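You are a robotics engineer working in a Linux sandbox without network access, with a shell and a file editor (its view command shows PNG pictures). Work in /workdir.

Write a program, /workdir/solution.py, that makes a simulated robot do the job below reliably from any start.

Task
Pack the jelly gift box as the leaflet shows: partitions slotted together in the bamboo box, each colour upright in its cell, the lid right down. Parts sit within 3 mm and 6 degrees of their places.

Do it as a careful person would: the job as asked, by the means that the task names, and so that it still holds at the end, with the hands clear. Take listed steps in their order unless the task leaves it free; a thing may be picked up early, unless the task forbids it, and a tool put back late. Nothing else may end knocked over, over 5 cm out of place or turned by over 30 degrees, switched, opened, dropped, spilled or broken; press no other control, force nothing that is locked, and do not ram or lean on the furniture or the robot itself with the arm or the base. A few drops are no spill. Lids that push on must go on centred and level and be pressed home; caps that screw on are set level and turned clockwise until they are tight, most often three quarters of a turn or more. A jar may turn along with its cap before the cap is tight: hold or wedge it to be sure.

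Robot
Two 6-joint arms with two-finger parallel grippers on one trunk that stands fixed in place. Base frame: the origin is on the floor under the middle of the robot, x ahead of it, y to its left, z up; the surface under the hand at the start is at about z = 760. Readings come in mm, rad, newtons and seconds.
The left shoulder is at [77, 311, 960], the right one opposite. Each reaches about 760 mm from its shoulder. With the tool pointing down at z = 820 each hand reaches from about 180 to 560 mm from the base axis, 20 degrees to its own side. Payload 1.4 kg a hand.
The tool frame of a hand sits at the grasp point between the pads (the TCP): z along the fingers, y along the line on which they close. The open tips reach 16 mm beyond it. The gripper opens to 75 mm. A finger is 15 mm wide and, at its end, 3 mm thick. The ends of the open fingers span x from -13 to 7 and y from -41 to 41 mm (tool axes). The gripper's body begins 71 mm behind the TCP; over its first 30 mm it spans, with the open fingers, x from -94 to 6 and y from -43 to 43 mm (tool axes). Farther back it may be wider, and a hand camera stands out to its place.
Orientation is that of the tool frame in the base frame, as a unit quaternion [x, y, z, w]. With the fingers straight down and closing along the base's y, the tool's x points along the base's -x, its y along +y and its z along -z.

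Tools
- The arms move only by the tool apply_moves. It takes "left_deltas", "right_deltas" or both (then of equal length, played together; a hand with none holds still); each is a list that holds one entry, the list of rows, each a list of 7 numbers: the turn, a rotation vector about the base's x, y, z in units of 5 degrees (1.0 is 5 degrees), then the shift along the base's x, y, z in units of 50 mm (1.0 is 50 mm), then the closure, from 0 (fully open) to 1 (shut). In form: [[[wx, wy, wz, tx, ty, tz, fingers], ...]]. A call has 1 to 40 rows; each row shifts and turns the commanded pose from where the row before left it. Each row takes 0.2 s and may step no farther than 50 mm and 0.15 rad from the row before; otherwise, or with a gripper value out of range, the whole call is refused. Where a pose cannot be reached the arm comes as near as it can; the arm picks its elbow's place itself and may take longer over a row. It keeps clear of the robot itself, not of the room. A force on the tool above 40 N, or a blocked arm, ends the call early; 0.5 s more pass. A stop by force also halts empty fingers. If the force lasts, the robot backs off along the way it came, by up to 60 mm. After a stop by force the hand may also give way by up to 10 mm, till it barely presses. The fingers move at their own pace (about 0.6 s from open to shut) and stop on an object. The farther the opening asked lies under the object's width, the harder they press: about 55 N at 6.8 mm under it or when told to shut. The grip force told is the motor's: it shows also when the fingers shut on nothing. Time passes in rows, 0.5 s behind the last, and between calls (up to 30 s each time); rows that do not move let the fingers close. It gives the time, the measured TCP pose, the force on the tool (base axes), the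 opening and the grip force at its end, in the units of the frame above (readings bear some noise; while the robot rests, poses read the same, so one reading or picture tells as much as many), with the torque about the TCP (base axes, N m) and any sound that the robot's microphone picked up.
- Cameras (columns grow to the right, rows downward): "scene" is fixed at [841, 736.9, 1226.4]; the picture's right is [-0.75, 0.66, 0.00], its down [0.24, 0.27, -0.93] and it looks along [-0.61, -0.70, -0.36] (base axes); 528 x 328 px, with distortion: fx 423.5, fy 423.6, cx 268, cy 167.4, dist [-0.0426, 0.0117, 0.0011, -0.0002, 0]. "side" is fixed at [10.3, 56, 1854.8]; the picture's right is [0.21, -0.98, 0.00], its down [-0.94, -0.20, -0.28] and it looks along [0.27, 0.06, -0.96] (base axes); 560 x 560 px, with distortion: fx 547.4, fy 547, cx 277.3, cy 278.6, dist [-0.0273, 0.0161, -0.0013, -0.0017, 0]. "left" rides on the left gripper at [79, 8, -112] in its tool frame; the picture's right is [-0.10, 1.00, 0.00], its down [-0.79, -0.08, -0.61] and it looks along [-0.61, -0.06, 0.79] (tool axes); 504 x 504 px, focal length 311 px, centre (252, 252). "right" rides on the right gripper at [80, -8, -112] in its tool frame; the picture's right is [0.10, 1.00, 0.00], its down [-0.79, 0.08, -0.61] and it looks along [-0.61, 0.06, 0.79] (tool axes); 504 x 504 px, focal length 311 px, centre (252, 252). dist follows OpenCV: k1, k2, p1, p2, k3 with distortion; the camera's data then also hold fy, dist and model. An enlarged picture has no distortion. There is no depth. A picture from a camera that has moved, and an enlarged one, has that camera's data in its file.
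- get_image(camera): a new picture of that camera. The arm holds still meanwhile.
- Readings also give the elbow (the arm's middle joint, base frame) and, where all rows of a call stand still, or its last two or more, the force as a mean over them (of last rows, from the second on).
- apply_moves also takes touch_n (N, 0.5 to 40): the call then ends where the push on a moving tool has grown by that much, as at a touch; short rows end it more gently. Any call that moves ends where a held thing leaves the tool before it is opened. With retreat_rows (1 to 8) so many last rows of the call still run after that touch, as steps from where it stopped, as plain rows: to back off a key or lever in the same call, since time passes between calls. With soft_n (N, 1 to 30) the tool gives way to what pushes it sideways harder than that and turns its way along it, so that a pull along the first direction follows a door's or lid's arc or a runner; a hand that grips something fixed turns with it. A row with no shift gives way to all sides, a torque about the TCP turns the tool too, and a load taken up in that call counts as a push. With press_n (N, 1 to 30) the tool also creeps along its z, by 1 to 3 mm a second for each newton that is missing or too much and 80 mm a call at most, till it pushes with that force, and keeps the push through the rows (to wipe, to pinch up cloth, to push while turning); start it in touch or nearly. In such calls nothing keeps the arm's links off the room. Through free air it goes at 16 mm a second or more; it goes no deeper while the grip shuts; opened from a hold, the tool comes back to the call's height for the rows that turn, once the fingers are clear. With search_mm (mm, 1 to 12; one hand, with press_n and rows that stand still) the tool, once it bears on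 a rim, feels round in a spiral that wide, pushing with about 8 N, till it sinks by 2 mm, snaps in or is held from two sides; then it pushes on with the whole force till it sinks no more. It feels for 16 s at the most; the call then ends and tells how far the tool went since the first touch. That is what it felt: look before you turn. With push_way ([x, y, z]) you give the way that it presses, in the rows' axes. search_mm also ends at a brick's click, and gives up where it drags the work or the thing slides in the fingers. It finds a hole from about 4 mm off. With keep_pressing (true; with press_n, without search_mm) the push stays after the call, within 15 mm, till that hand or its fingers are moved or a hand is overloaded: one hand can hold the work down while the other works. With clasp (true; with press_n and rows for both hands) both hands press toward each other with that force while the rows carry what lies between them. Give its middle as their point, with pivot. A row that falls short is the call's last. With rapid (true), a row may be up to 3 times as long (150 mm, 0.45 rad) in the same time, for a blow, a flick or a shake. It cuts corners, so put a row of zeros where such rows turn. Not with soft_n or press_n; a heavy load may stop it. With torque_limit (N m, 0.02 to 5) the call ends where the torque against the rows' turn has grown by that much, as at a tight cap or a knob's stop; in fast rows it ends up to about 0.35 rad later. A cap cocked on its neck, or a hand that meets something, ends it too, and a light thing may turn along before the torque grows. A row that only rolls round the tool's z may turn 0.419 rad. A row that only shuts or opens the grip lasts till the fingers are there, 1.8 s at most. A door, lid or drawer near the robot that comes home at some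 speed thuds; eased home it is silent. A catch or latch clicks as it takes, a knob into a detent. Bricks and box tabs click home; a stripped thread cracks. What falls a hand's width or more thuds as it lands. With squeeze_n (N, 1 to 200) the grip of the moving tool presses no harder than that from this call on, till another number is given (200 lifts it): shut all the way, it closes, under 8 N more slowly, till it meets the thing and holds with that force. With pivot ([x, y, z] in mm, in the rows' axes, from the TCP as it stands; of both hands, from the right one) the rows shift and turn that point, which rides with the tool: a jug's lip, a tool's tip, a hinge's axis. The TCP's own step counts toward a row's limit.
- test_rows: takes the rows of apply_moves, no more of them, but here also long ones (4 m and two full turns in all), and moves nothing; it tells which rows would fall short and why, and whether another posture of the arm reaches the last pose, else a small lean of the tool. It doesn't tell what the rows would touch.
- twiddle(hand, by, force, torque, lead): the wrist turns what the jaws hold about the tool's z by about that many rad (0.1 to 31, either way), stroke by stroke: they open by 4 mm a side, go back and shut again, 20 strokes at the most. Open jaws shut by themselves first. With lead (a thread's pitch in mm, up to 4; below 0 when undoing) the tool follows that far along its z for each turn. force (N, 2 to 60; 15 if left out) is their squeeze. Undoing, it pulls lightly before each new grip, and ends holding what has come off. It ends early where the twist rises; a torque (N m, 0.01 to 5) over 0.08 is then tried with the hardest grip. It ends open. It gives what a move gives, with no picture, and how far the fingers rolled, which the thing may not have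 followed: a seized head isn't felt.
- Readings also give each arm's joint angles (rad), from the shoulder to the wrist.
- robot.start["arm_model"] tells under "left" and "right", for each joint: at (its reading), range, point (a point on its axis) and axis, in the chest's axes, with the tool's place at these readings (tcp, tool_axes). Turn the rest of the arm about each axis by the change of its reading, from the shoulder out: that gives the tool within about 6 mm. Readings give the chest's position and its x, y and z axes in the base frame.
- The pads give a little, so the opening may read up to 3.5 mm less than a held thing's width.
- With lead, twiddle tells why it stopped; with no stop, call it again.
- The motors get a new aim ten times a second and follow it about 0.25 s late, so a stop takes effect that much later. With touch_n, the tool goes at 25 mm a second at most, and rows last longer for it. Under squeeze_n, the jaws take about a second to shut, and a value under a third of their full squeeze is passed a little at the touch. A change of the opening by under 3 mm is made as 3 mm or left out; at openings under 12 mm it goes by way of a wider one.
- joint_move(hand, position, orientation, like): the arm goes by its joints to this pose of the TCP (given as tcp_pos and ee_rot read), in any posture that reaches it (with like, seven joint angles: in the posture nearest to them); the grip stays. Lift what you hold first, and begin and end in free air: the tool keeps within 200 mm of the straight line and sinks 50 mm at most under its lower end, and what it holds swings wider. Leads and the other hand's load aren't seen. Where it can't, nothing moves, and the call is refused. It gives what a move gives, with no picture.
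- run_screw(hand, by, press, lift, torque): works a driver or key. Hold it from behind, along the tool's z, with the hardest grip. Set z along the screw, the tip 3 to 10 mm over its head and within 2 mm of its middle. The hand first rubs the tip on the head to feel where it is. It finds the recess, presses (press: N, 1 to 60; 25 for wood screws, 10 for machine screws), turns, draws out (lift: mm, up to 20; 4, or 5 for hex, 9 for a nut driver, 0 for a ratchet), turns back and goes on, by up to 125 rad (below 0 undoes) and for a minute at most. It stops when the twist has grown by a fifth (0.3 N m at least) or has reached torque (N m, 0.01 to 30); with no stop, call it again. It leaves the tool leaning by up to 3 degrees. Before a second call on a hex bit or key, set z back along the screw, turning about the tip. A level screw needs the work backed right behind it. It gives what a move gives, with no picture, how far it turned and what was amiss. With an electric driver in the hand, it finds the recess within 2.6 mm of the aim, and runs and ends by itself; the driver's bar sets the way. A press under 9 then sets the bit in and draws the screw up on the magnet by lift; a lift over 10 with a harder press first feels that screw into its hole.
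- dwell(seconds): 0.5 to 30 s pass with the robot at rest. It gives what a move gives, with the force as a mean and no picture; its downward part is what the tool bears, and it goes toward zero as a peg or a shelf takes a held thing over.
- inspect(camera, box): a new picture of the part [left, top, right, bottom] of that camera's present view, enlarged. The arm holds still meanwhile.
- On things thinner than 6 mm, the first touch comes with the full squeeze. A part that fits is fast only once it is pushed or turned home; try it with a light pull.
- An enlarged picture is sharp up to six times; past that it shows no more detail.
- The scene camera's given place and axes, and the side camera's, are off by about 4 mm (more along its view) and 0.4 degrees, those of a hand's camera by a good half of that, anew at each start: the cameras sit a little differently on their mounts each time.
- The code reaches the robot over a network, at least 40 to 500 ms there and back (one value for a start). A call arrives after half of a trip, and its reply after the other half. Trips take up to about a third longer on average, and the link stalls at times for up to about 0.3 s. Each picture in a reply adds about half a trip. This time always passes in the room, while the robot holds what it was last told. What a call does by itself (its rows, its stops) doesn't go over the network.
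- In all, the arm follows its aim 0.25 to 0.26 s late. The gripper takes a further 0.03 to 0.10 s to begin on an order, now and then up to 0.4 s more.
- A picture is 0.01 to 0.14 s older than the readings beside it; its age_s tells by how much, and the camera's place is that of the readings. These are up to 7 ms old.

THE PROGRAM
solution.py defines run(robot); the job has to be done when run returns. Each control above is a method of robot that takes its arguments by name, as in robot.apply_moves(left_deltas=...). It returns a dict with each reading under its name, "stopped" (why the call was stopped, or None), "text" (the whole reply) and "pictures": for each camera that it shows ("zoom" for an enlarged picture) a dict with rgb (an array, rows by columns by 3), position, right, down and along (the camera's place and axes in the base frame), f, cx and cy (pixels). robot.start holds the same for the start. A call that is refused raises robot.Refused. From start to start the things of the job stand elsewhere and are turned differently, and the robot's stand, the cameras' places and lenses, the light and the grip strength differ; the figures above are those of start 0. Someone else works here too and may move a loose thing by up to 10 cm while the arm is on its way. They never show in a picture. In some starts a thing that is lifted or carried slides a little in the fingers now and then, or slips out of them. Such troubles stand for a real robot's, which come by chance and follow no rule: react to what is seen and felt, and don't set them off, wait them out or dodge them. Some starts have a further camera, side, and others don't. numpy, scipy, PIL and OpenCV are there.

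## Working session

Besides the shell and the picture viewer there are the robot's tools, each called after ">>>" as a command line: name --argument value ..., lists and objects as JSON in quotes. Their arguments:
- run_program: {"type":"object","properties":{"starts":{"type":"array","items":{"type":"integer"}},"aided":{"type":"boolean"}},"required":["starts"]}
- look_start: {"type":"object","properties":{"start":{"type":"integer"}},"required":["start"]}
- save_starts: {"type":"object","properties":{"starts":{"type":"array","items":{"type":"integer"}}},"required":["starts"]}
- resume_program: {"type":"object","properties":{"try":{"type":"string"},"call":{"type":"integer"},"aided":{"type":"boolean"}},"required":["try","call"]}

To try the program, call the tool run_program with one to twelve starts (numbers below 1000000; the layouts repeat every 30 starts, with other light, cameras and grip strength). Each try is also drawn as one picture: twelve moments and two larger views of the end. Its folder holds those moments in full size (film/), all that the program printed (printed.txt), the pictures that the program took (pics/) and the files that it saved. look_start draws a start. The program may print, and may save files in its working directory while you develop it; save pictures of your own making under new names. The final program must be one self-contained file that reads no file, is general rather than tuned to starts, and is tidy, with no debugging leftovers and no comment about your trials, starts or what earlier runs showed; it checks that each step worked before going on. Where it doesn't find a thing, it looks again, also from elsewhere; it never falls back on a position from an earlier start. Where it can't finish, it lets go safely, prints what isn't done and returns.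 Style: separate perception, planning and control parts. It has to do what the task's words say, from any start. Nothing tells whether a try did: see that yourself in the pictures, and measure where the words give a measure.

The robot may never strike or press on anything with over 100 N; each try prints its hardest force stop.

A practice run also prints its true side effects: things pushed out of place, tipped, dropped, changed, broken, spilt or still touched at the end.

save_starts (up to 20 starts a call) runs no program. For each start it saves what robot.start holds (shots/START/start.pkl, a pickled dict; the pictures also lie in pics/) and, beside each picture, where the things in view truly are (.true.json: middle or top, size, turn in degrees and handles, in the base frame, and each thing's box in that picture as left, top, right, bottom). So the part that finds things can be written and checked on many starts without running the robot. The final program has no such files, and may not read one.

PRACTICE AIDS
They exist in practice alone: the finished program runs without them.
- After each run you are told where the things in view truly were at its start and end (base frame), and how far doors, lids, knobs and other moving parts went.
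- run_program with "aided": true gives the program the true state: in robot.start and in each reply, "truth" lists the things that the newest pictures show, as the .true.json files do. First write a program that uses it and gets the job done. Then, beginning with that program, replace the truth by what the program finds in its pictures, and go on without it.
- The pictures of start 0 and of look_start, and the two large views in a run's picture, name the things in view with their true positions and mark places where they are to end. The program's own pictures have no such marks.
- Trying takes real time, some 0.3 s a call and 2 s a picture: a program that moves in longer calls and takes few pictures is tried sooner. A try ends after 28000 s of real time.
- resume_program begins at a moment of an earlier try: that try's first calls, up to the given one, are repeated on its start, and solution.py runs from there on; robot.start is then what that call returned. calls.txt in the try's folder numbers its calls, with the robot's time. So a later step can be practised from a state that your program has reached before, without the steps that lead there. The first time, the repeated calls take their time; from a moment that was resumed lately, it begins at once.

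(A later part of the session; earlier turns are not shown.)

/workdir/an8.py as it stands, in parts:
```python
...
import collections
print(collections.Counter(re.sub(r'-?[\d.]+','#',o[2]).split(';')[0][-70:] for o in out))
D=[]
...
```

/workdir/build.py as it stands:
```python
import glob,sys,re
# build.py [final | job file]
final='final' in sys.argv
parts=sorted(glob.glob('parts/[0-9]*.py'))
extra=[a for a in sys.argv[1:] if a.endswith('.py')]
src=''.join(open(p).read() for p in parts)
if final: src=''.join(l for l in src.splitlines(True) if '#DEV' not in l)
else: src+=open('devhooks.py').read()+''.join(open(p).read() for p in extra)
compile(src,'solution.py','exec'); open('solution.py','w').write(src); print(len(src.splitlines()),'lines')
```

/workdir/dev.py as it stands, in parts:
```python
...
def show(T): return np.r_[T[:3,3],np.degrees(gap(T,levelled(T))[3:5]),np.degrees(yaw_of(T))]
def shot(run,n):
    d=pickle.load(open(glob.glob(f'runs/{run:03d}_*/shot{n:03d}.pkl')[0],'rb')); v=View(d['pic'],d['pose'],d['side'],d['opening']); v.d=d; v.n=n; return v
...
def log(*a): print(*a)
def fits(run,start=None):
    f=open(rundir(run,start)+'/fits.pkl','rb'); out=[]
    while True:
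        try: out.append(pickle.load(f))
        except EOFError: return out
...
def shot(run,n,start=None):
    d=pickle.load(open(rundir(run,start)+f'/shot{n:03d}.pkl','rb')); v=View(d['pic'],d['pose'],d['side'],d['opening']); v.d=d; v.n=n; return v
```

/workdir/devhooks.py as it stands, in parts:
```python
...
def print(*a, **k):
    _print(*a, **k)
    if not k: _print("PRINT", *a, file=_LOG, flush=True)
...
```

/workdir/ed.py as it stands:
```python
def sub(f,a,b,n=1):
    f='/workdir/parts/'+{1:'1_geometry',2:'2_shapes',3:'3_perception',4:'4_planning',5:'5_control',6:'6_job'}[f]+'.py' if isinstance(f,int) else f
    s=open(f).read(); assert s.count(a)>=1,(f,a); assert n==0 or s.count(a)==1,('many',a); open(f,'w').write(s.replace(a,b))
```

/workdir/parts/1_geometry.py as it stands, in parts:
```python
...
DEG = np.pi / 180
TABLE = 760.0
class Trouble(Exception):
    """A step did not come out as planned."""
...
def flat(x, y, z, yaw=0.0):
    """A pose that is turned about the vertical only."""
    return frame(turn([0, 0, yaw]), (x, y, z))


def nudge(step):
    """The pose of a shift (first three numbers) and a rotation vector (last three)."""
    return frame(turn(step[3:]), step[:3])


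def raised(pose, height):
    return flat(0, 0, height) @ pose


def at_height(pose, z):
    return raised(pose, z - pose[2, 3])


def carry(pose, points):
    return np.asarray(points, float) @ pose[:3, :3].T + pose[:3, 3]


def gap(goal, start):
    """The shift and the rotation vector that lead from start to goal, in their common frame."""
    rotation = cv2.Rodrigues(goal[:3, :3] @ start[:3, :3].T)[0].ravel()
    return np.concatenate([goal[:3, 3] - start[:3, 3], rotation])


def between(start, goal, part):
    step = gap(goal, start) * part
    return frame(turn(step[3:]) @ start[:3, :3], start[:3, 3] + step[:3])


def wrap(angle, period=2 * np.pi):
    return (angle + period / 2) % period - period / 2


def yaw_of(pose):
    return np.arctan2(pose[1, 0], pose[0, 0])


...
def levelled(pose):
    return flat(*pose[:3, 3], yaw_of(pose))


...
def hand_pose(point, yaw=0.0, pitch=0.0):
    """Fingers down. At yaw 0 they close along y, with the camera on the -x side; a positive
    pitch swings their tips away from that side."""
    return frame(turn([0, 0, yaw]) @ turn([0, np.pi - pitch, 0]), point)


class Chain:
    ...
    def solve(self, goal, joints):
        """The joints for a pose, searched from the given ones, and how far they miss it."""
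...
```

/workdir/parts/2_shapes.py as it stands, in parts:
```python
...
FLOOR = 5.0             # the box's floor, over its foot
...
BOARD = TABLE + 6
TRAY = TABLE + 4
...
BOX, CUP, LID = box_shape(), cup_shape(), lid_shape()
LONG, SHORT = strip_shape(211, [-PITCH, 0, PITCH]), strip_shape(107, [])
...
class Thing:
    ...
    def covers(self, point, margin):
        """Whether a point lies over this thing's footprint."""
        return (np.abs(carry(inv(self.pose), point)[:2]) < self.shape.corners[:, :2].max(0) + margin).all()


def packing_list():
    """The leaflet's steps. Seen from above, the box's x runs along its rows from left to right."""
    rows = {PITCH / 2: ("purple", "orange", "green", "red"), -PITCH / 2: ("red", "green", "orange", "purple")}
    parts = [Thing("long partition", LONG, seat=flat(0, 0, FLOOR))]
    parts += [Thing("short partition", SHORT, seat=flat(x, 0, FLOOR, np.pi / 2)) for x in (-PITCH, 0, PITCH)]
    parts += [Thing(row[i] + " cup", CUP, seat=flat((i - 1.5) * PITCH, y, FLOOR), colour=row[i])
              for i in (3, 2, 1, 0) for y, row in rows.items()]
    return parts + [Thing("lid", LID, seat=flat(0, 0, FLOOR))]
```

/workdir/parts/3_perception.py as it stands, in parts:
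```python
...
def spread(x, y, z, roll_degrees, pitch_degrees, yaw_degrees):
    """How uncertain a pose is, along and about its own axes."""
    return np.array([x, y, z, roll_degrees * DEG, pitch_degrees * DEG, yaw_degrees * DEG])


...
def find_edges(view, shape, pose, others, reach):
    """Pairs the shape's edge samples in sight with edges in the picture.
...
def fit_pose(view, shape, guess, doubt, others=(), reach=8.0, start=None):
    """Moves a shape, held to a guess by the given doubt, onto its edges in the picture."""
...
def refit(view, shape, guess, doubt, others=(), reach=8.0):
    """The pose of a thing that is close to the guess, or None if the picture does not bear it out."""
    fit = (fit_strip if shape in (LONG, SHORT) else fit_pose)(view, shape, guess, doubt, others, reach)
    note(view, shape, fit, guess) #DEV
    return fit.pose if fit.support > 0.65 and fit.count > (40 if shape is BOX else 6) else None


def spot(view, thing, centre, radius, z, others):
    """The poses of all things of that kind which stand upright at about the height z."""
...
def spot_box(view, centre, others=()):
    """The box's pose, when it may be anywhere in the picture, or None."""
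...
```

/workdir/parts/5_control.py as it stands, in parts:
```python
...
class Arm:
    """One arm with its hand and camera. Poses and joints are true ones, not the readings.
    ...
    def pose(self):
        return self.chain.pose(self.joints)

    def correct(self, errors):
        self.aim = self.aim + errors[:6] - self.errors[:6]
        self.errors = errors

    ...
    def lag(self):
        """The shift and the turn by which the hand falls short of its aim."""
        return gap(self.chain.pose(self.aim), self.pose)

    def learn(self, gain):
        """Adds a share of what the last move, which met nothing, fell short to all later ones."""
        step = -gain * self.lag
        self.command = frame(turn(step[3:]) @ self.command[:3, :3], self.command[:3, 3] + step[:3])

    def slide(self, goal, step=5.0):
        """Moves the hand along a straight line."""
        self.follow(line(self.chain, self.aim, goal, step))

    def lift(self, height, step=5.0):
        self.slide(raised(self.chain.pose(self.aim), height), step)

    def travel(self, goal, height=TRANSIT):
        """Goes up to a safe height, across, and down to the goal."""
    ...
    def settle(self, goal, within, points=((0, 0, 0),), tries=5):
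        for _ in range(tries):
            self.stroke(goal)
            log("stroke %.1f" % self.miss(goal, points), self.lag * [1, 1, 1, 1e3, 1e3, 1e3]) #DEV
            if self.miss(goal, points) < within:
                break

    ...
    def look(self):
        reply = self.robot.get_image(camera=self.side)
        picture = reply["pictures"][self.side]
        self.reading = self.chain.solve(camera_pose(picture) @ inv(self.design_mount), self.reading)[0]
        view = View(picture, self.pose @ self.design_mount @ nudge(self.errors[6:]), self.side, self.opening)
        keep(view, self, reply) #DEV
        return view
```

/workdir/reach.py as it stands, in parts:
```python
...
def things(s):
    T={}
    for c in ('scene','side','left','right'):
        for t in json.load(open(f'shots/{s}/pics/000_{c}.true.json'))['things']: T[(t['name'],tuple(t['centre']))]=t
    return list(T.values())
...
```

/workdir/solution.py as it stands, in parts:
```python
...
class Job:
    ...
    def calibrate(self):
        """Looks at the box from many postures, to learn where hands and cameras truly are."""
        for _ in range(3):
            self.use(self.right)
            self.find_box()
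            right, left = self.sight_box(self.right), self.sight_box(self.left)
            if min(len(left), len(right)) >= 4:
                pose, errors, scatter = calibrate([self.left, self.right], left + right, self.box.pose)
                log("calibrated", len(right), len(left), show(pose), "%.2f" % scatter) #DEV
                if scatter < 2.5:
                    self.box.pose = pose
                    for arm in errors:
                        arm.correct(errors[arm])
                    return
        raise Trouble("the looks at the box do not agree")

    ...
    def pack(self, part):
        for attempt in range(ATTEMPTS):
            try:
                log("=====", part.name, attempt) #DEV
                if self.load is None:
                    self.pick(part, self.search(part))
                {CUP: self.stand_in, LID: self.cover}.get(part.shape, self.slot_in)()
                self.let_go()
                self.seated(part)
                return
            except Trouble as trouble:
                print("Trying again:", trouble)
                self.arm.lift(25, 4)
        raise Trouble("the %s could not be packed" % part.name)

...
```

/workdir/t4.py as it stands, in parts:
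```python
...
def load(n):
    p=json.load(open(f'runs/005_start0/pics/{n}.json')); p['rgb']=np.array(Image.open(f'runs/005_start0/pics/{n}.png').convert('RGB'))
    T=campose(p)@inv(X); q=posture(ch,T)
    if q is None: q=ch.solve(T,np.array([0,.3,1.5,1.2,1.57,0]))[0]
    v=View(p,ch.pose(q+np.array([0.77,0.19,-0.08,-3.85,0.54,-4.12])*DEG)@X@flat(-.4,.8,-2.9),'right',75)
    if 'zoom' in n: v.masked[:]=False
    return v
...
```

View /workdir/v/a.png

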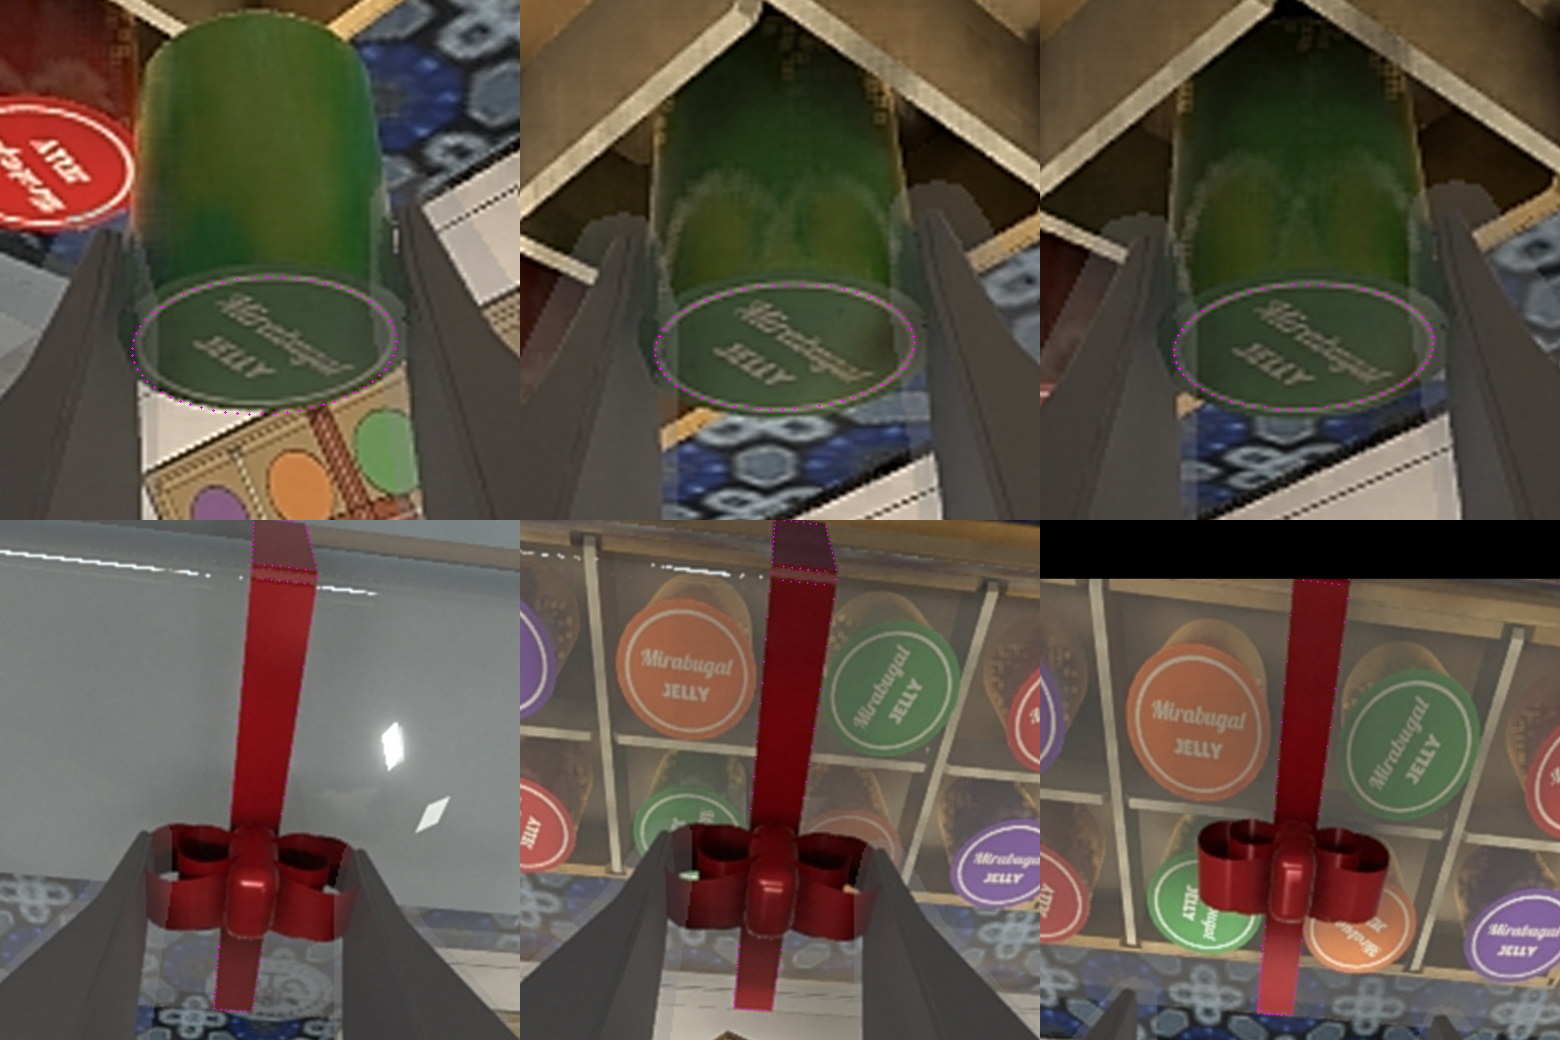

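```bash
cd /workdir && python - <<'E'
from ed import sub
sub(3,'return profile[:, 3:-3] - (profile[:, :-6] + profile[:, 6:]) / 2','''sides = profile[:, :-6], profile[:, 6:]
    return profile[:, 3:-3] - (sides[0] + sides[1]) / 2 - 0.35 * np.abs(sides[0] - sides[1])''')
E
python - <<'E'
from dev import *
import re
L=open('runs/017_start9/log.txt').read().split('=====')
F=fits(17,9)
for blk in L[5:13]:
    ns=[int(x) for x in re.findall(r'#(\d+) BOX',blk)]; n=ns[-1]-1
    v=shot(17,n,9); v0=shot(17,n-1,9)
    cup=[f for f in F if f[0]==n-1 and f[1]=='CUP'][0][2]; box=[f for f in F if f[0]==n-1 and f[1]=='BOX'][0][2]
    g=v.d['tool']@inv(v0.d['tool'])@cup
    f=fit_pose(v,CUP,g,spread(2,2,2,1,2,.1)); b=fit_pose(v,BOX,box,spread(2,2,1,.3,.3,1),[Thing('c',CUP,f.pose)])
    v.masked[:]=False
    f2=fit_pose(v,CUP,g,spread(3,3,3,2,3,.1),reach=4)
    after=[f for f in F if f[0]==n+1]
    print('seen',show(inv(b.pose)@f.pose).round(1)[:5],'unmasked',show(inv(b.pose)@f2.pose).round(1)[:5],f2.count,'after',show(inv(after[0][2])@after[1][2]).round(1)[:3], 'box',show(inv(b.pose)@after[0][2]).round(1))
    print('   truth',[[t['centre'] for t in shot(17,k,9).d['truth'] if t['name']=='jelly cup' and norm(t['centre']-carry(f.pose,[0,0,19]))<15] for k in (n,n+1)])
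E
```

```text
seen [78.9 26.3  4.5  0.4  0.1] unmasked [80.4 27.5  3.9  0.6 -0.2] 60 after [78.1 25.3  5. ] box [0.  1.3 1.  0.1 0.1 0. ]
   truth [[[476.0, -125.0, 784.0]], [[476.0, -125.0, 784.0]]]
seen [ 79.3 -26.    3.6   0.5  -0.3] unmasked [ 81.2 -24.5   2.5   0.9  -0.7] 60 after [ 77.  -27.5   4.9] box [0.6 2.1 0.7 0.6 0.  0. ]
   truth [[[424.0, -123.0, 784.0]], [[424.0, -123.0, 784.0]]]
seen [24.9 25.1  4.2  0.1  0.2] unmasked [26.4 26.7  3.2  0.5 -0.2] 60 after [23.7 24.1  4.9] box [-0.4  1.1  0.9  0.3  0.1  0.1]
   truth [[[476.0, -71.0, 784.0]], [[476.0, -70.0, 784.0]]]
seen [ 26.4 -26.1   3.8   0.4  -0.2] unmasked [ 27.4 -25.3   3.    0.8  -0.6] 60 after [ 25.  -27.3   5. ] box [-0.3  1.1  0.8  0.2 -0.  -0. ]
   truth [[[424.0, -72.0, 784.0]], [[424.0, -72.0, 784.0]]]
seen [-24.9  27.2   4.2   0.3   0.1] unmasked [-23.7  28.6   3.    0.9  -0.4] 60 after [-25.6  26.2   5. ] box [-0.5  0.7  0.9  0.1  0.1  0.1]
   truth [[[478.0, -21.0, 784.0]], [[478.0, -21.0, 784.0]]]
seen [-26.7 -26.    3.5   0.2  -0.1] unmasked [-25.4 -24.6   2.4   0.7  -0.6] 60 after [-28.2 -27.7   4.9] box [-0.1  1.3 -0.1  0.1  0.  -0. ]
   truth [[[425.0, -18.0, 784.0]], [[425.0, -18.0, 784.0]]]
seen [-77.8  26.1   3.9   0.4   0. ] unmasked [-77.1  27.1   3.2   0.8  -0.2] 60 after [-78.8  24.4   4.9] box [ 0.2  1.7  1.2  0.  -0.1 -0.1]
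   truth [[[477.0, 32.0, 784.0]], [[477.0, 32.0, 784.0]]]
seen [-78.  -25.6   3.9   0.5   0.2] unmasked [-76.9 -24.2   2.7   1.1  -0.2] 60 after [-79.1 -27.2   5. ] box [-0.8  0.6  0.2 -0.  -0.  -0.1]
   truth [[[425.0, 33.0, 784.0]], [[425.0, 33.0, 784.0]]]
```

```bash
cd /workdir && python - <<'E'
from dev import *
import re
L=open('runs/017_start9/log.txt').read().split('=====')
F=fits(17,9)
for blk in L[5:13]:
    ns=[int(x) for x in re.findall(r'#(\d+) BOX',blk)]; n=ns[-1]-1
    v=shot(17,n,9); v0=shot(17,n-1,9)
    cup=[f for f in F if f[0]==n-1 and f[1]=='CUP'][0][2]; box=[f for f in F if f[0]==n-1 and f[1]=='BOX'][0][2]
    g=v.d['tool']@inv(v0.d['tool'])@cup
    b=fit_pose(v,BOX,box,spread(2,2,1,.3,.3,1),[Thing('c',CUP,g)]).pose
    g=b@at_height(levelled(inv(b)@g),5)
    f=fit_pose(v,CUP,g,spread(3,3,.1,.3,1,.1)); after=[f for f in F if f[0]==n+1]
    v.masked[:]=False
    pts,px,nr,w=find_edges(v,CUP,f.pose,(),3)
    rays=np.c_[(px-v.centre)/v.focal,np.ones(len(px))]@v.pose[:3,:3].T; T=inv(b@levelled(inv(b)@f.pose)); e=carry(T,v.pose[:3,3]); rays=rays@T[:3,:3].T
    P=(e+rays*((38-e[2])/rays[:,2:]))[:,:2]
    r=least_squares(lambda p:w*15*(np.hypot((P[:,0]-p[0])/p[2],(P[:,1]-p[1])/p[3])-1),[0,0,15,15],loss='soft_l1',f_scale=.2).x
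    print('seen',show(inv(b)@f.pose).round(1)[:5],'after',show(inv(after[0][2])@after[1][2]).round(1)[:3],'ellipse',r,v.d['opening'])
E
```

```text
seen [78.1 25.4  5.   0.   0. ] after [78.1 25.3  5. ] ellipse [ 0.14 -0.1  15.56 14.9 ] 33.6
seen [ 77.  -27.9   5.   -0.1   0.1] after [ 77.  -27.5   4.9] ellipse [ 0.09  0.02 15.37 14.69] 33.3
seen [23.9 23.9  5.  -0.3  0.3] after [23.7 24.1  4.9] ellipse [ 0.24  0.05 15.21 14.85] 33.0
seen [ 25.1 -27.4   5.   -0.1   0.1] after [ 25.  -27.3   5. ] ellipse [ 0.13 -0.04 15.31 14.93] 33.6
seen [-25.5  26.3   5.   -0.2   0.1] after [-25.6  26.2   5. ] ellipse [ 0.14  0.   15.31 14.92] 33.6
seen [-28.1 -27.7   5.   -0.3   0.3] after [-28.2 -27.7   4.9] ellipse [ 0.26  0.12 15.22 14.8 ] 33.0
seen [-78.7  24.7   5.   -0.2   0.2] after [-78.8  24.4   4.9] ellipse [ 0.17 -0.01 15.28 14.95] 33.6
seen [-78.8 -27.1   5.   -0.2   0.1] after [-79.1 -27.2   5. ] ellipse [ 0.12  0.05 15.31 14.86] 33.0
```

```bash
cd /workdir && python - <<'E'
from reach import things
import numpy as np
for s in range(20):
    T=things(s)
    g=lambda n:[t for t in T if t['name']==n]
    l=g('long partition')[0]; b=g('bamboo box')[0]; c=g('blue jelly cup')[0]; tr=(g('jelly tray') or [c])[0]; lf=g('jelly box leaflet'); lid=g('clear lid')[0]
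    L=np.array(l['centre'][:2])
    print(s,'long',L,l['yaw'],'box',b['centre'][:2]-L,b['yaw'],'tray',tr['centre'][:2]-L,tr['yaw'] if tr is not c else '-','leaflet',lf and (lf[0]['centre'][:2]-L,lf[0]['yaw']),'lid',lid['centre'][:2]-L)
print(lf)
E
```

```text
0 long [ 327. -261.] -87.0 box [ 73. 261.] -90.0 tray [-14. 531.] - leaflet [] lid [105.   6.]
1 long [ 305. -311.] -88.0 box [101. 264.] -89.0 tray [ 24. 528.] - leaflet [] lid [175. -70.]
2 long [ 278. -370.] -90.0 box [116. 259.] -90.0 tray [  7. 515.] - leaflet [] lid [105.   0.]
3 long [ 431. -266.] -90.0 box [ 62. 260.] -85.0 tray [  5. 549.] - leaflet [] lid [105.  -1.]
4 long [ 378. -320.] -90.0 box [ 65. 264.] -73.0 tray [ -8. 525.] - leaflet [] lid [105.   0.]
5 long [ 460. -368.] -89.0 box [ 89. 263.] -99.0 tray [ 24. 525.] - leaflet [] lid [152. -58.]
6 long [ 477. -224.] -91.0 box [ 87. 294.] -105.0 tray [ 12. 551.] - leaflet [] lid [105.  -1.]
7 long [ 428. -270.] -90.0 box [ 72. 270.] -90.0 tray [ 13. 534.] - leaflet [] lid [109.  18.]
8 long [ 378. -220.] -90.0 box [ 67. 267.] -92.0 tray [  9. 519.] -96.0 leaflet [] lid [105.   0.]
9 long [ 378. -320.] -90.0 box [ 73. 272.] -90.0 tray [ 14. 519.] -93.0 leaflet [] lid [105.   0.]
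10 long [ 432. -270.] -91.0 box [ 76. 259.] -88.0 tray [ -7. 539.] -91.0 leaflet [] lid [105.  -2.]
11 long [ 382. -421.] -88.0 box [ 57. 271.] -88.0 tray [ -8. 533.] -75.0 leaflet [] lid [105.   4.]
12 long [ 418. -264.] -90.0 box [ 96. 272.] -88.0 tray [ 19. 518.] - leaflet [] lid [186. -33.]
13 long [ 328. -370.] -90.0 box [ 63. 293.] -89.0 tray [-11. 540.] - leaflet [] lid [105.   0.]
14 long [ 428. -370.] -90.0 box [ 71. 276.] -71.0 tray [ 11. 544.] - leaflet [] lid [105.   0.]
15 long [ 424. -205.] -90.0 box [ 87. 272.] -86.0 tray [ 22. 540.] -108.0 leaflet [] lid [159. -49.]
16 long [ 378. -409.] -94.0 box [ 72. 259.] -90.0 tray [ -2. 514.] -99.0 leaflet [] lid [105.  -6.]
17 long [ 428. -220.] -90.0 box [ 79. 262.] -95.0 tray [ 17. 523.] - leaflet [] lid [105.   0.]
18 long [ 477. -220.] -89.0 box [ 90. 280.] -88.0 tray [  2. 532.] -88.0 leaflet [] lid [105.   1.]
19 long [ 329. -279.] -89.0 box [ 68. 279.] -120.0 tray [  0. 554.] - leaflet [] lid [184. -19.]
[]
```

```bash
cd /workdir && cat > parts/4_planning.py <<'E'


# ======================================================================================
# Planning
# ======================================================================================

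TRANSIT = TABLE + 112       # the tool's height for moves across the table


# ---- Postures and paths ----

def bearing(chain, point):
    """The direction from the arm's foot to a point."""
    away = point[:2] - chain.points[0, :2]
    return np.arctan2(away[1], away[0])


def posture(chain, pose, room=1.0):
    """The joints for a pose with the elbow up, or None if they leave too little room to their limits."""
    swing = bearing(chain, pose[:3, 3])
    roll = wrap(swing - yaw_of(pose) + np.pi)
    joints, miss = chain.solve(pose, np.array([swing, 0.7, 1.2, 1.0, 1.57, roll]))
    free = np.minimum(joints - chain.limits[:, 0], chain.limits[:, 1] - joints)
    return joints if miss < 0.1 and free.min() > 0.1 * room and joints[2] > 0.45 * room else None


def line(chain, joints, goal, step):
    """Joints along the straight line to a pose, at most step mm apart."""
    start = chain.pose(joints)
    way = gap(goal, start)
    count = int(np.ceil(max(norm(way[:3]), norm(way[3:]) * 330, 0.01) / step))
    path = []
    for i in range(count):
        joints, miss = chain.solve(between(start, goal, (i + 1) / count), joints)
        if miss > 1:
            raise Trouble("a pose is out of reach")
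        path.append(joints)
    return path


def swing_path(chain, joints, end):
    """Joints along an even sweep between two postures that does not dip on the way."""
    first, last = chain.pose(joints), chain.pose(end)
    way = gap(last, first)
    count = int(np.ceil(max(norm(way[:3]) / 30, norm(way[3:]) / 0.09, np.abs(end - joints).max() / 0.1, 1)))
    path = []
    for part in np.arange(1, count + 1) / count:
        mean = joints + (end - joints) * part
        path.append(chain.solve(at_height(chain.pose(mean), first[2, 3] + way[2] * part), mean)[0])
    return path


# ---- Views ----

def facing(point, distance, yaw, pitch, roll=0.0):
    """The hand's pose that shows a point at a distance, clear of the fingers in the picture."""
    pose = hand_pose(point, yaw, pitch) @ nudge([0, 0, 0, roll, 0, 0])
    return pose @ flat(0.25 * distance - 80, 0, 112 - 0.97 * distance)


def viewpoint(arm, point, distance, swing, pitch_degrees):
    """The view of a point that comes nearest to the wanted one and is within reach, or None."""
    for share in (1, 0.5):
        for pitch in sorted(range(-30, 51, 5), key=lambda p: abs(p - pitch_degrees)):
            pose = facing(point, distance, bearing(arm.chain, point) + share * swing, pitch * DEG)
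            if pose[2, 3] > TABLE + 100 and arm.reaches(pose):
                return pose
    return None


def calibration_views(chain, box, count):
    """Views of the box from postures as different as can be, in the order of the wrist's roll."""
    centre = box[:3, 3] + [0, 0, 15]
    poses = [facing(centre, distance, bearing(chain, centre) + swing * DEG, pitch * DEG, roll * DEG)
             for distance in (220, 290) for swing in (-65, -30, 0, 30, 65)
             for pitch in (0, 18, 36) for roll in (-15, 15)]
    options = [(pose, posture(chain, pose)) for pose in poses if pose[2, 3] > TABLE + 115 and nearness(pose) > 190]
    options = [option for option in options if option[1] is not None]
    scale = np.array([3, 2, 1.5, 2, 2, 1])
    chosen = options[:1]
    while len(chosen) < min(count, len(options)):
        chosen.append(max(options, key=lambda o: min(norm((o[1] - c[1]) * scale) for c in chosen)))
    return [pose for pose, joints in sorted(chosen, key=lambda c: c[1][5])]


def nearness(pose):
    """The least x of a hand's tips, camera and heel: the robot's own body lies that way."""
    return carry(pose, [(0, 0, 0), (80, 0, -112), (-94, 0, -85)])[:, 0].min()


# ---- Grips ----

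@dataclass
class Handling:
    """How a kind of part is held and carried."""
    opening: float          # of the fingers, on the way down to it
    release: float          # of the fingers, in the box
    squeeze: float
    widths: tuple           # the openings that show that it is held
    carry_height: float     # of its foot
    hover: np.ndarray       # its pose over its seat, from which it goes in
    grips: list             # poses of the hand in the part's frame, the best first
    easy: int               # so many of them are upright enough to be content with


def grip_at(point, yaw, pitch_degrees, depth):
    """The hand's pose that puts a spot on the pads, so far beyond the TCP, at the point."""
    return hand_pose(point, yaw, pitch_degrees * DEG) @ flat(2, 0, -depth)


def entry(shape, along, far, near):
    """A partition's pose over its seat: shifted along itself, its ends' feet at these heights."""
    length = 2 * shape.corners[:, 0].max()
    return nudge([along, 0, (far + near) / 2, 0, np.arcsin((near - far) / length), 0])


STRIP_GRIPS = [grip_at((x, 0, 17), 0, pitch, 10) for x in (18, -18) for pitch in (5, 12, 19, 26, 33)]
CUP_GRIPS = [grip_at((0, 0, 36), 0, pitch, 7) for pitch in (15, 20, 25, 30, 35, 8, 40)]
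LID_GRIPS = [grip_at((0, 0, 58), yaw, pitch, 9) for yaw in (np.pi / 2, 0) for pitch in range(5, 36, 5)]
BOX_GRIPS = [grip_at((106, -25, 22), np.pi / 2, pitch, 10) for pitch in range(5, 41, 5)]
HANDLING = {
    LONG: Handling(15, 15, 200, (1.2, 4.5), TABLE + 82, entry(LONG, -1.25, 27, 36), STRIP_GRIPS, 3),
    SHORT: Handling(15, 15, 200, (1.2, 4.5), TABLE + 82, entry(SHORT, -1.25, 27, 36), STRIP_GRIPS, 4),
    CUP: Handling(54, 46, 12, (27, 38), TABLE + 58, flat(0, 0, 6), CUP_GRIPS, 5),
    LID: Handling(70, 70, 25, (14, 52), TABLE + 60, flat(0, 0, 30), LID_GRIPS, 4),
}


def turnings(chain, shape, pose):
    """The poses in which a thing looks the same."""
    if shape is CUP:
        ahead = bearing(chain, pose[:3, 3]) - yaw_of(pose)
        return [pose @ flat(0, 0, 0, ahead + swing * DEG) for swing in (0, 25, -25, 50, -50, 80, -80)]
    return [pose, pose @ flat(0, 0, 0, np.pi)]


def suited(arm, shape, pose, grip, room=1.0):
    """The turning of a pose at which the arm can hold a part by that grip and lift it, or None."""
    def twist(option):
        return abs(wrap(yaw_of(option @ grip) + np.pi - bearing(arm.chain, option[:3, 3])))

    for option in sorted(turnings(arm.chain, shape, pose), key=twist):
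        lifted = at_height(option @ HANDLING[shape].hover, HANDLING[shape].carry_height) @ grip
        if arm.reaches(at_height(lifted, max(lifted[2, 3], TRANSIT)), option @ grip, room=room):
            return option
    return None


def plan_transfer(arms, shape, places, goal):
    """An arm, one of the places where such a part stands, and a grip that also suits the goal; or None."""
    for arm in arms:
        for grip in HANDLING[shape].grips:
            if suited(arm, shape, goal, grip) is not None:
                for place in places:
                    start = suited(arm, shape, place, grip)
                    if start is not None:
                        return arm, start, grip
    return None


def at_ease(arm, shape, seat):
    """Whether the arm reaches a seat with a grip that is upright enough."""
    handling = HANDLING[shape]
    return any(suited(arm, shape, seat, grip) is not None for grip in handling.grips[:handling.easy])


def near_place(long_partition):
    """The place for the box that is handiest for both arms: beside the board, toward the robot."""
    board = flat(*long_partition[:2, 3], TABLE, wrap(yaw_of(long_partition) + np.pi / 2, np.pi) - np.pi / 2)
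    return board @ flat(-273, max(-60, 385 - board[0, 3]), 0)


def offset(thing, seat):
    """How far a thing's farthest corner is from where its seat puts it, sideways and in height."""
    local = inv(seat) @ thing.pose
    spare = yaw_of(local) if thing.shape is CUP else yaw_of(local) - wrap(yaw_of(local), np.pi)
    errors = carry(local @ flat(0, 0, 0, -spare), thing.shape.corners) - thing.shape.corners
    return norm(errors[:, :2], axis=1).max(), np.abs(errors[:, 2]).max()
E
python - <<'E'
from ed import sub
sub(5,'''    def _play(self, rows, **options):''','''    def _row(self, step):
        return np.r_[step[3:] / (5 * DEG), step[:3] / 50, self.closure].tolist()

    def _start_afresh(self):
        """After a stop, the command is where the arm has got to."""
        self.aim = self.joints
        self.command = self.chain.pose(self.reading + self.FRICTION * self.heading)

    def reaches(self, *poses, room=1.0):
        """Whether the joints allow these poses and the robot's own body leaves room for them."""
        postures = [posture(self.chain, pose, room) for pose in poses]
        if any(joints is None for joints in postures):
            return False
        if min(map(nearness, poses)) > 260:
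            return True
        stops = [flat(-5 * room, 0, 0) @ self.chain.pose(joints - self.errors[:6]) for joints in postures]
        stops = [self.command, flat(max(340 - stops[0][0, 3], 0), 0, 0) @ stops[0]] + stops
        rows = [self._row(gap(end, start)) for start, end in zip(stops, stops[1:])]
        return "body" not in self.robot.test_rows(**{self.side + "_deltas": [rows]})["text"]

    def _play(self, rows, **options):''')
sub(5,'''                self.aim = self.joints
                self.command = self.chain.pose(self.reading + self.FRICTION * self.heading)
                raise''','''                self._start_afresh()
                raise''')
sub(5,'''[np.r_[step[3:] / (5 * DEG * parts), step[:3] / (50 * parts), self.closure].tolist()] * parts''','''[self._row(step / parts)] * parts''')
sub(5,'''    def learn(self, gain):
        """Adds a share of what the last move, which met nothing, fell short to all later ones."""
        step = -gain * self.lag
''','''    def arrive(self):
        """Checks a move through free air, and adds a share of what it fell short to all later ones."""
        step = -0.6 * self.lag
        if norm(self.lag[:3]) > 30:
            log("SHORT", self.lag) #DEV
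            self._start_afresh()
            raise Trouble("the %s arm fell short" % self.side)
''')
sub(5,'''line(self.chain, end, goal, 15))
''','''line(self.chain, end, goal, 15))
        self.arrive()
''')
sub(5,'self.learn(0.6)','self.arrive()')
E
cat > parts/6_job.py <<'E'


# ======================================================================================
# The job
# ======================================================================================

# For each kind of part: where it is looked for first, from the box's first place, and the
# height of what it stands on.
STORES = {LONG: (-100, -270, BOARD), SHORT: (-140, -270, BOARD), LID: (30, -270, BOARD), CUP: (-75, 260, TRAY)}

# How uncertain a part's pose is: where it was spotted, in the hand, and where it was set in.
ON_THE_TABLE = {LONG: spread(3, 3, 2, 0.3, 0.3, 1), SHORT: spread(3, 3, 2, 0.3, 0.3, 1),
                CUP: spread(3, 3, 2, 0.3, 0.3, 0.1), LID: spread(3, 3, 2, 1.5, 1.5, 1)}
IN_THE_HAND = {LONG: spread(1.5, 1.5, 1, 0.5, 0.5, 0.7), SHORT: spread(1.5, 1.5, 1, 0.5, 0.5, 0.7),
               CUP: spread(2, 2, 0.02, 0.3, 1, 0.1), LID: spread(2, 2, 1, 2, 1, 2)}
IN_THE_BOX = {LONG: spread(0.3, 0.3, 3, 1, 2, 0.2), SHORT: spread(0.3, 0.3, 3, 1, 3, 0.3),
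              CUP: spread(3, 3, 0.5, 1, 1, 0.1), LID: spread(1, 1, 3, 2, 2, 1)}
ATTEMPTS = 8


class Job:
    def __init__(self, robot):
        self.left, self.right = Arm(robot, "left"), Arm(robot, "right")
        self.arm = None             # the arm at work; the other one is parked
        self.box = Thing("box", BOX)
        self.home = None            # where the box stood at first
        self.todo, self.packed = packing_list(), []
        self.load = None            # the part in the hand
        self.held = None            # its pose in the hand
        self.origin = None          # where it was taken from

    # ---- Arms and looks ----

    def park(self, arm):
        side = 1 if arm is self.left else -1
        arm.travel(hand_pose((280, 400 * side, TABLE + 190), -0.2 * side, 5 * DEG))

    def use(self, arm):
        if arm is not self.arm:
            self.park(self.left if arm is self.right else self.right)
            self.arm = arm

    def arms_for(self, part):
        return [self.left, self.right] if part.shape is CUP else [self.right, self.left]

    def look_at(self, point, distance, swing=0.0, pitch_degrees=0):
        pose = viewpoint(self.arm, np.r_[point[:2], TABLE + 20], distance, swing, pitch_degrees)
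        if pose is None:
            return None
        self.arm.travel(pose)
        return self.arm.look()

    # ---- The box ----

    def contents(self):
        return [Thing(part.name, part.shape, self.box.pose @ part.seat) for part in self.packed]

    def like_box(self, pose):
        """Of the two poses in which the box looks the same, the one nearer to the last."""
        turned = self.box.pose is not None and abs(wrap(yaw_of(pose) - yaw_of(self.box.pose))) > np.pi / 2
        return pose @ flat(0, 0, 0, np.pi * turned)

    def find_box(self):
        last = [] if self.box.pose is None else [self.box.pose[:2, 3]]
        for point in last + [(460, -40), (520, 40), (400, -120), (400, 60), (540, -140), (320, 0)]:
            view = self.look_at(point, 330)
            pose = view and spot_box(view, point)
            if pose is not None:
                self.box.pose = at_height(levelled(self.like_box(pose)), TABLE)
                return
        raise Trouble("the box was not found")

    def track_box(self, view, others=()):
        """Brings the box's pose up to date from a close view of it."""
        guess, others = at_height(levelled(self.box.pose), TABLE), self.contents() + list(others)
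        pose = refit(view, BOX, guess, spread(4, 4, 2, 0.4, 0.4, 2), others, reach=16)
        if pose is None:
            self.find_box()
            raise Trouble("the box was not where it had been")
        self.box.pose = pose

    def sight_box(self, arm):
        self.use(arm)
        sightings = []
        for pose in calibration_views(arm.chain, self.box.pose, 6):
            if arm.reaches(pose):
                arm.travel(pose)
                view = arm.look()
                seen = spot_box(view, self.box.pose[:2, 3])
                if seen is not None:
                    sightings.append((arm, arm.reading, arm.slack, inv(view.pose) @ self.like_box(seen)))
        return sightings

    def calibrate(self):
        """Looks at the box from many postures, to learn where hands and cameras truly are."""
        for _ in range(3):
            self.use(self.right)
            self.find_box()
            right, left = self.sight_box(self.right), self.sight_box(self.left)
            if min(len(left), len(right)) >= 4:
                pose, errors, scatter = calibrate([self.left, self.right], left + right, self.box.pose)
                log("calibrated", len(right), len(left), show(pose), "%.2f" % scatter) #DEV
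                if scatter < 2.5:
                    self.box.pose = pose
                    for arm in errors:
                        arm.correct(errors[arm])
                    return
        raise Trouble("the looks at the box do not agree")

    def box_is_handy(self):
        return all(at_ease(self.arms_for(part)[0], part.shape, self.box.pose @ part.seat) for part in self.todo)

    def pull_box(self, goal):
        """Pinches the box's end wall and slides the box over the table."""
        arm = self.right
        self.use(arm)
        arm.grip(26)
        grip = next((grip for grip in BOX_GRIPS if arm.reaches(at_height(self.box.pose @ grip, TRANSIT), goal @ grip)), None)
        if grip is None:
            raise Trouble("the box is out of reach")
        arm.travel(raised(self.box.pose @ grip, 45))
        self.track_box(arm.look())
        self.descend(self.box.pose @ grip)
        arm.grip(0, 40)
        log("box pinched", arm.opening) #DEV
        if 4 < arm.opening < 9:
            arm.slide(at_height(goal, self.box.pose[2, 3]) @ grip, 5)
            self.box.pose = arm.pose @ inv(grip)
        arm.grip(26)
        arm.lift(35)

    # ---- Taking a part ----

    def search(self, part):
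        """Looks for such parts. Gives the places where they stand, view by view."""
        self.use(self.arms_for(part)[0])
        *store, z = STORES[part.shape]
        for aside in [(0, 0), (-60, 0), (60, 90), (60, -90), (-60, 90), (-60, -90)]:
            point = self.home + store + aside
            view = self.look_at(point, 320)
            places = view and spot(view, part, point, 170, z, [self.box])
            if places:
                yield sorted(places, key=lambda place: norm(place[:2, 3] - self.box.pose[:2, 3]))

    def fetch(self, part):
        """Finds a part and takes it by a grip that suits its seat."""
        self.use(self.arms_for(part)[0])
        self.arm.grip(HANDLING[part.shape].opening)
        for places in self.search(part):
            plan = plan_transfer(self.arms_for(part), part.shape, places, self.box.pose @ part.seat)
            if plan is not None:
                return self.pick(part, *plan, HANDLING[part.shape].opening)
            self.use(self.arms_for(part)[0])
        raise Trouble("no %s was found within reach" % part.name)

    def descend(self, pose):
        self.arm.settle(raised(pose, 16), 2.0, tries=3)
        self.arm.slide(pose, 3)

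    def pick(self, part, arm, start, grip, opening):
        self.use(arm)
        arm.grip(opening)
        arm.travel(raised(start @ grip, 45))
        view = arm.look()
        part.pose = refit(view, part.shape, start, ON_THE_TABLE[part.shape], (), 12)
        if part.pose is None:
            raise Trouble("the %s is not where it was" % part.name)
        shift = self.room_for_shorts(view, part) if part.shape is LONG else 0
        self.descend(part.pose @ grip)
        log("at grip", arm.lag[:3]) #DEV
        self.held = inv(grip)
        self.held[[0, 2], 3] = (inv(arm.pose) @ part.pose)[[0, 2], 3]
        arm.grip(0, HANDLING[part.shape].squeeze)
        log("gripped", arm.opening, arm.lag[:3]) #DEV
        self.load, self.origin = part, part.pose
        self.check_hold()
        if shift:
            log("board shift", shift) #DEV
            arm.slide(flat(shift + 4, 0, 0) @ part.pose @ grip, 3)
            arm.slide(flat(shift, 0, 0) @ part.pose @ grip, 3)
            self.origin = arm.pose @ self.held
        arm.lift(30, 4)
        self.check_hold()
        self.track_load(arm.look())

    def room_for_shorts(self, view, long_partition):
        """How far the board must go out, led by its long partition, to free the short ones from
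        the robot's body."""
        if self.box.covers(long_partition.pose[:3, 3], 0):
            return 0
        shorts = spot(view, Thing("short partition", SHORT), long_partition.pose[:2, 3], 120, BOARD, [long_partition])
        for shift in range(0, 40, 10):
            if all(suited(self.arm, SHORT, flat(shift, 0, 0) @ short, STRIP_GRIPS[1], 2.0) is not None for short in shorts):
                return shift
        return 40

    def check_hold(self):
        least, most = HANDLING[self.load.shape].widths
        if not least < self.arm.opening < most:
            part, self.load = self.load, None
            self.arm.grip(HANDLING[part.shape].release)
            raise Trouble("the %s is not in the hand" % part.name)

    def track_load(self, view):
        """Brings the pose of the part in the hand up to date."""
        pose = refit(view, self.load.shape, self.arm.pose @ self.held, IN_THE_HAND[self.load.shape])
        if pose is None:
            raise Trouble("the %s is not seen in the hand" % self.load.name)
        log("held moved", show(inv(self.held) @ inv(self.arm.pose) @ pose)) #DEV
        self.load.pose, self.held = pose, inv(self.arm.pose) @ pose

    # ---- Setting it in ----

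    def carry_over(self):
        """Carries the load over its seat. Gives the seat, turned as the load will sit in it."""
        arm, part, handling = self.arm, self.load, HANDLING[self.load.shape]
        seat = suited(arm, part.shape, self.box.pose @ part.seat, inv(self.held), room=0.5)
        if seat is None:
            raise Trouble("the seat of the %s is out of reach" % part.name)
        above = at_height(seat @ handling.hover, handling.carry_height) @ inv(self.held)
        back = flat(above[0, 3] - arm.pose[0, 3], 0, 0) @ at_height(arm.pose, above[2, 3])
        if part.shape is LID and back[0, 3] < arm.pose[0, 3] - 30 and arm.reaches(back):
            arm.travel(back, back[2, 3])
        arm.travel(above, above[2, 3])
        return inv(self.box.pose) @ seat

    def line_up(self, seat, within):
        """Brings the load to its hover, by eye."""
        arm, part = self.arm, self.load
        half = part.shape.corners[:, 0].max()
        for attempt in range(6):
            self.check_hold()
            view = arm.look()
            self.track_load(view)
            self.track_box(view, [part])
            goal = self.box.pose @ seat @ HANDLING[part.shape].hover @ inv(self.held)
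            ends = carry(self.held, [(-half, 0, 0), (half, 0, 0)])
            log("line up %.1f" % arm.miss(goal, ends), show(inv(self.box.pose @ seat) @ part.pose)) #DEV
            if arm.miss(goal, ends) < within + 0.15 * attempt:
                return
            arm.settle(goal, within, ends, tries=4)
        raise Trouble("the %s does not come to rest over its seat" % part.name)

    def lower(self, pose, step, allowed):
        """Slides the load to a pose, and checks that it was not held up on the way."""
        self.arm.slide(pose @ inv(self.held), step)
        log("lowered", self.arm.lag * [1, 1, 1, 1e3, 1e3, 1e3], self.arm.force) #DEV
        self.check_hold()
        if -self.arm.lag[2] > allowed:
            raise Trouble("the %s is held up" % self.load.name)

    def slot_in(self, seat):
        """One end goes into its groove first and feels for its back, then the other end follows."""
        self.line_up(seat, 0.9)
        shape, seat = self.load.shape, self.box.pose @ seat
        self.lower(seat @ entry(shape, -1.25, 17.5, 26.5), 2, 3)
        self.lower(seat @ entry(shape, 2.5, 17.5, 26.5), 1, 4)
        self.lower(seat @ entry(shape, 2.5, 12, 12), 2, 5)
        self.lower(seat @ entry(shape, 2, -4, -4), 2, 8)

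    def stand_in(self, seat):
        """Once the cup stands on the floor its height is known, and a look tells its place exactly."""
        for attempt in range(4):
            self.line_up(seat, 1.0)
            self.lower(raised(self.box.pose @ seat, -2), 1.5, 10)
            view = self.arm.look()
            self.track_box(view, [Thing("cup", CUP, self.arm.pose @ self.held)])
            guess = self.box.pose @ at_height(inv(self.box.pose) @ self.arm.pose @ self.held, FLOOR)
            self.held = inv(self.arm.pose) @ guess
            self.track_load(view)
            log("standing", show(inv(self.box.pose @ seat) @ self.load.pose)) #DEV
            if offset(self.load, self.box.pose @ seat)[0] < 1.5 + 0.2 * attempt:
                return
            self.arm.lift(8, 3)

    def cover(self, seat):
        self.line_up(seat, 1.0)
        self.lower(raised(self.box.pose @ seat, -8), 2, 14)

    def let_go(self):
        self.arm.grip(HANDLING[self.load.shape].release)
        self.load = None
        self.arm.lift(35, 4)

    def inspect(self, part):
        """Looks from the side at a part that was set in. Gives its pose, or None."""
        seat = self.box.pose @ part.seat
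        across = wrap(yaw_of(seat) + np.pi / 2 - bearing(self.arm.chain, seat[:3, 3]), np.pi)
        view = self.look_at(seat[:3, 3], 290 if part.shape is LID else 220, across * (part.shape is not CUP), 15)
        if view is None:
            raise Trouble("there is no view of the %s" % part.name)
        self.track_box(view, [Thing(part.name, part.shape, seat)])
        return refit(view, part.shape, self.box.pose @ part.seat, IN_THE_BOX[part.shape])

    def is_seated(self, part):
        aside, high = offset(part, self.box.pose @ part.seat)
        log("seated %.1f %.1f" % (aside, high), show(inv(self.box.pose @ part.seat) @ part.pose)) #DEV
        return aside < 2.3 and high < 2.5

    # ---- The steps in their order ----

    def pack(self, part):
        set_in = False
        for attempt in range(ATTEMPTS):
            try:
                log("=====", part.name, attempt) #DEV
                if self.load is None and not set_in:
                    self.fetch(part)
                if self.load is not None:
                    seat = self.carry_over()
                    {CUP: self.stand_in, LID: self.cover}.get(part.shape, self.slot_in)(seat)
                    set_in = True
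                    self.let_go()
                part.pose = self.inspect(part)
                if part.pose is None:
                    set_in = False
                    raise Trouble("the %s is not in its seat" % part.name)
                if self.is_seated(part):
                    return
                plan = plan_transfer([self.arm], part.shape, [part.pose], self.box.pose @ part.seat)
                self.pick(part, *plan, HANDLING[part.shape].release)
            except Trouble as trouble:
                print("Trying again:", trouble)
                self.arm.lift(25, 4)
        raise Trouble("the %s could not be packed" % part.name)

    def run(self):
        self.calibrate()
        self.home = self.box.pose[:2, 3].copy()
        if not self.box_is_handy():
            self.pull_box(near_place(next(self.search(self.todo[0]))[0]))
            self.calibrate()
        while self.todo:
            self.pack(self.todo[0])
            self.packed.append(self.todo.pop(0))
        self.park(self.arm)


def run(robot):
    job = Job(robot)
    try:
        job.run()
    except Trouble as trouble:
        print("Stopped:", trouble)
E
cat > rep.py <<'E'
# rep.py run : one line per part, and the true result
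import sys,glob,re,pickle,numpy as np
for d in sorted(glob.glob(f'/workdir/runs/{int(sys.argv[1]):03d}_start*'),key=lambda d:int(d.split('start')[1])):
    try: L=open(d+'/log.txt').read()
    except FileNotFoundError: continue
    o=[]
    for l in L.splitlines():
        if l.startswith('calibrated'): o.append('cal'+l.split()[1]+l.split()[2]+':'+l.split()[-1])
        elif l.startswith('====='): w=l.split(); o.append('|'+w[1][:3]+(w[-1] if w[-1]!='0' else ''))
        elif l.startswith('seated'): w=l.split(); o.append(w[1]+'/'+w[2])
        elif l.startswith('PRINT'): o.append('<'+l[6:].replace('Trying again: ','').replace('the ','').replace('partition ','')[:60]+'>')
        elif l.startswith(('board shift','box pinched','SHORT','EVENT')): o.append('['+l+']')
        elif l.startswith('held moved'):
            v=np.array(re.findall(r'-?[\d.]+',l),float)
            if np.abs(v[:3]).max()>2 or np.abs(v[3:]).max()>2: o.append('(slid %s)'%v)
    print(d.split('_')[-1],len(glob.glob(d+'/shot*')),'pics',' '.join(o))
    # things that jumped between pictures
    last={}; ev=[]
    for f in sorted(glob.glob(d+'/shot*.pkl')):
        T=pickle.load(open(f,'rb'))['truth'] or []
        for t in T:
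            if t['name'] in('jelly cup','short partition'):
                if t['tilt']>15 and ('tilt',t['name']) not in last: last['tilt',t['name']]=1; ev.append(f"#{f[-7:-4]} {t['name']} tilt {t['tilt']} at {t['centre']}")
                continue
            c=np.array(t['centre']); p=last.get(t['name'])
            if p is not None and np.linalg.norm(c[:2]-p[:2])>6 and abs(c[2]-p[2])<5 and c[2]<805: ev.append(f"#{f[-7:-4]} {t['name']} {c-p}")
            last[t['name']]=c
    if ev: print('     moved:','; '.join(ev))
E
python build.py
```

```text
1341 lines
```

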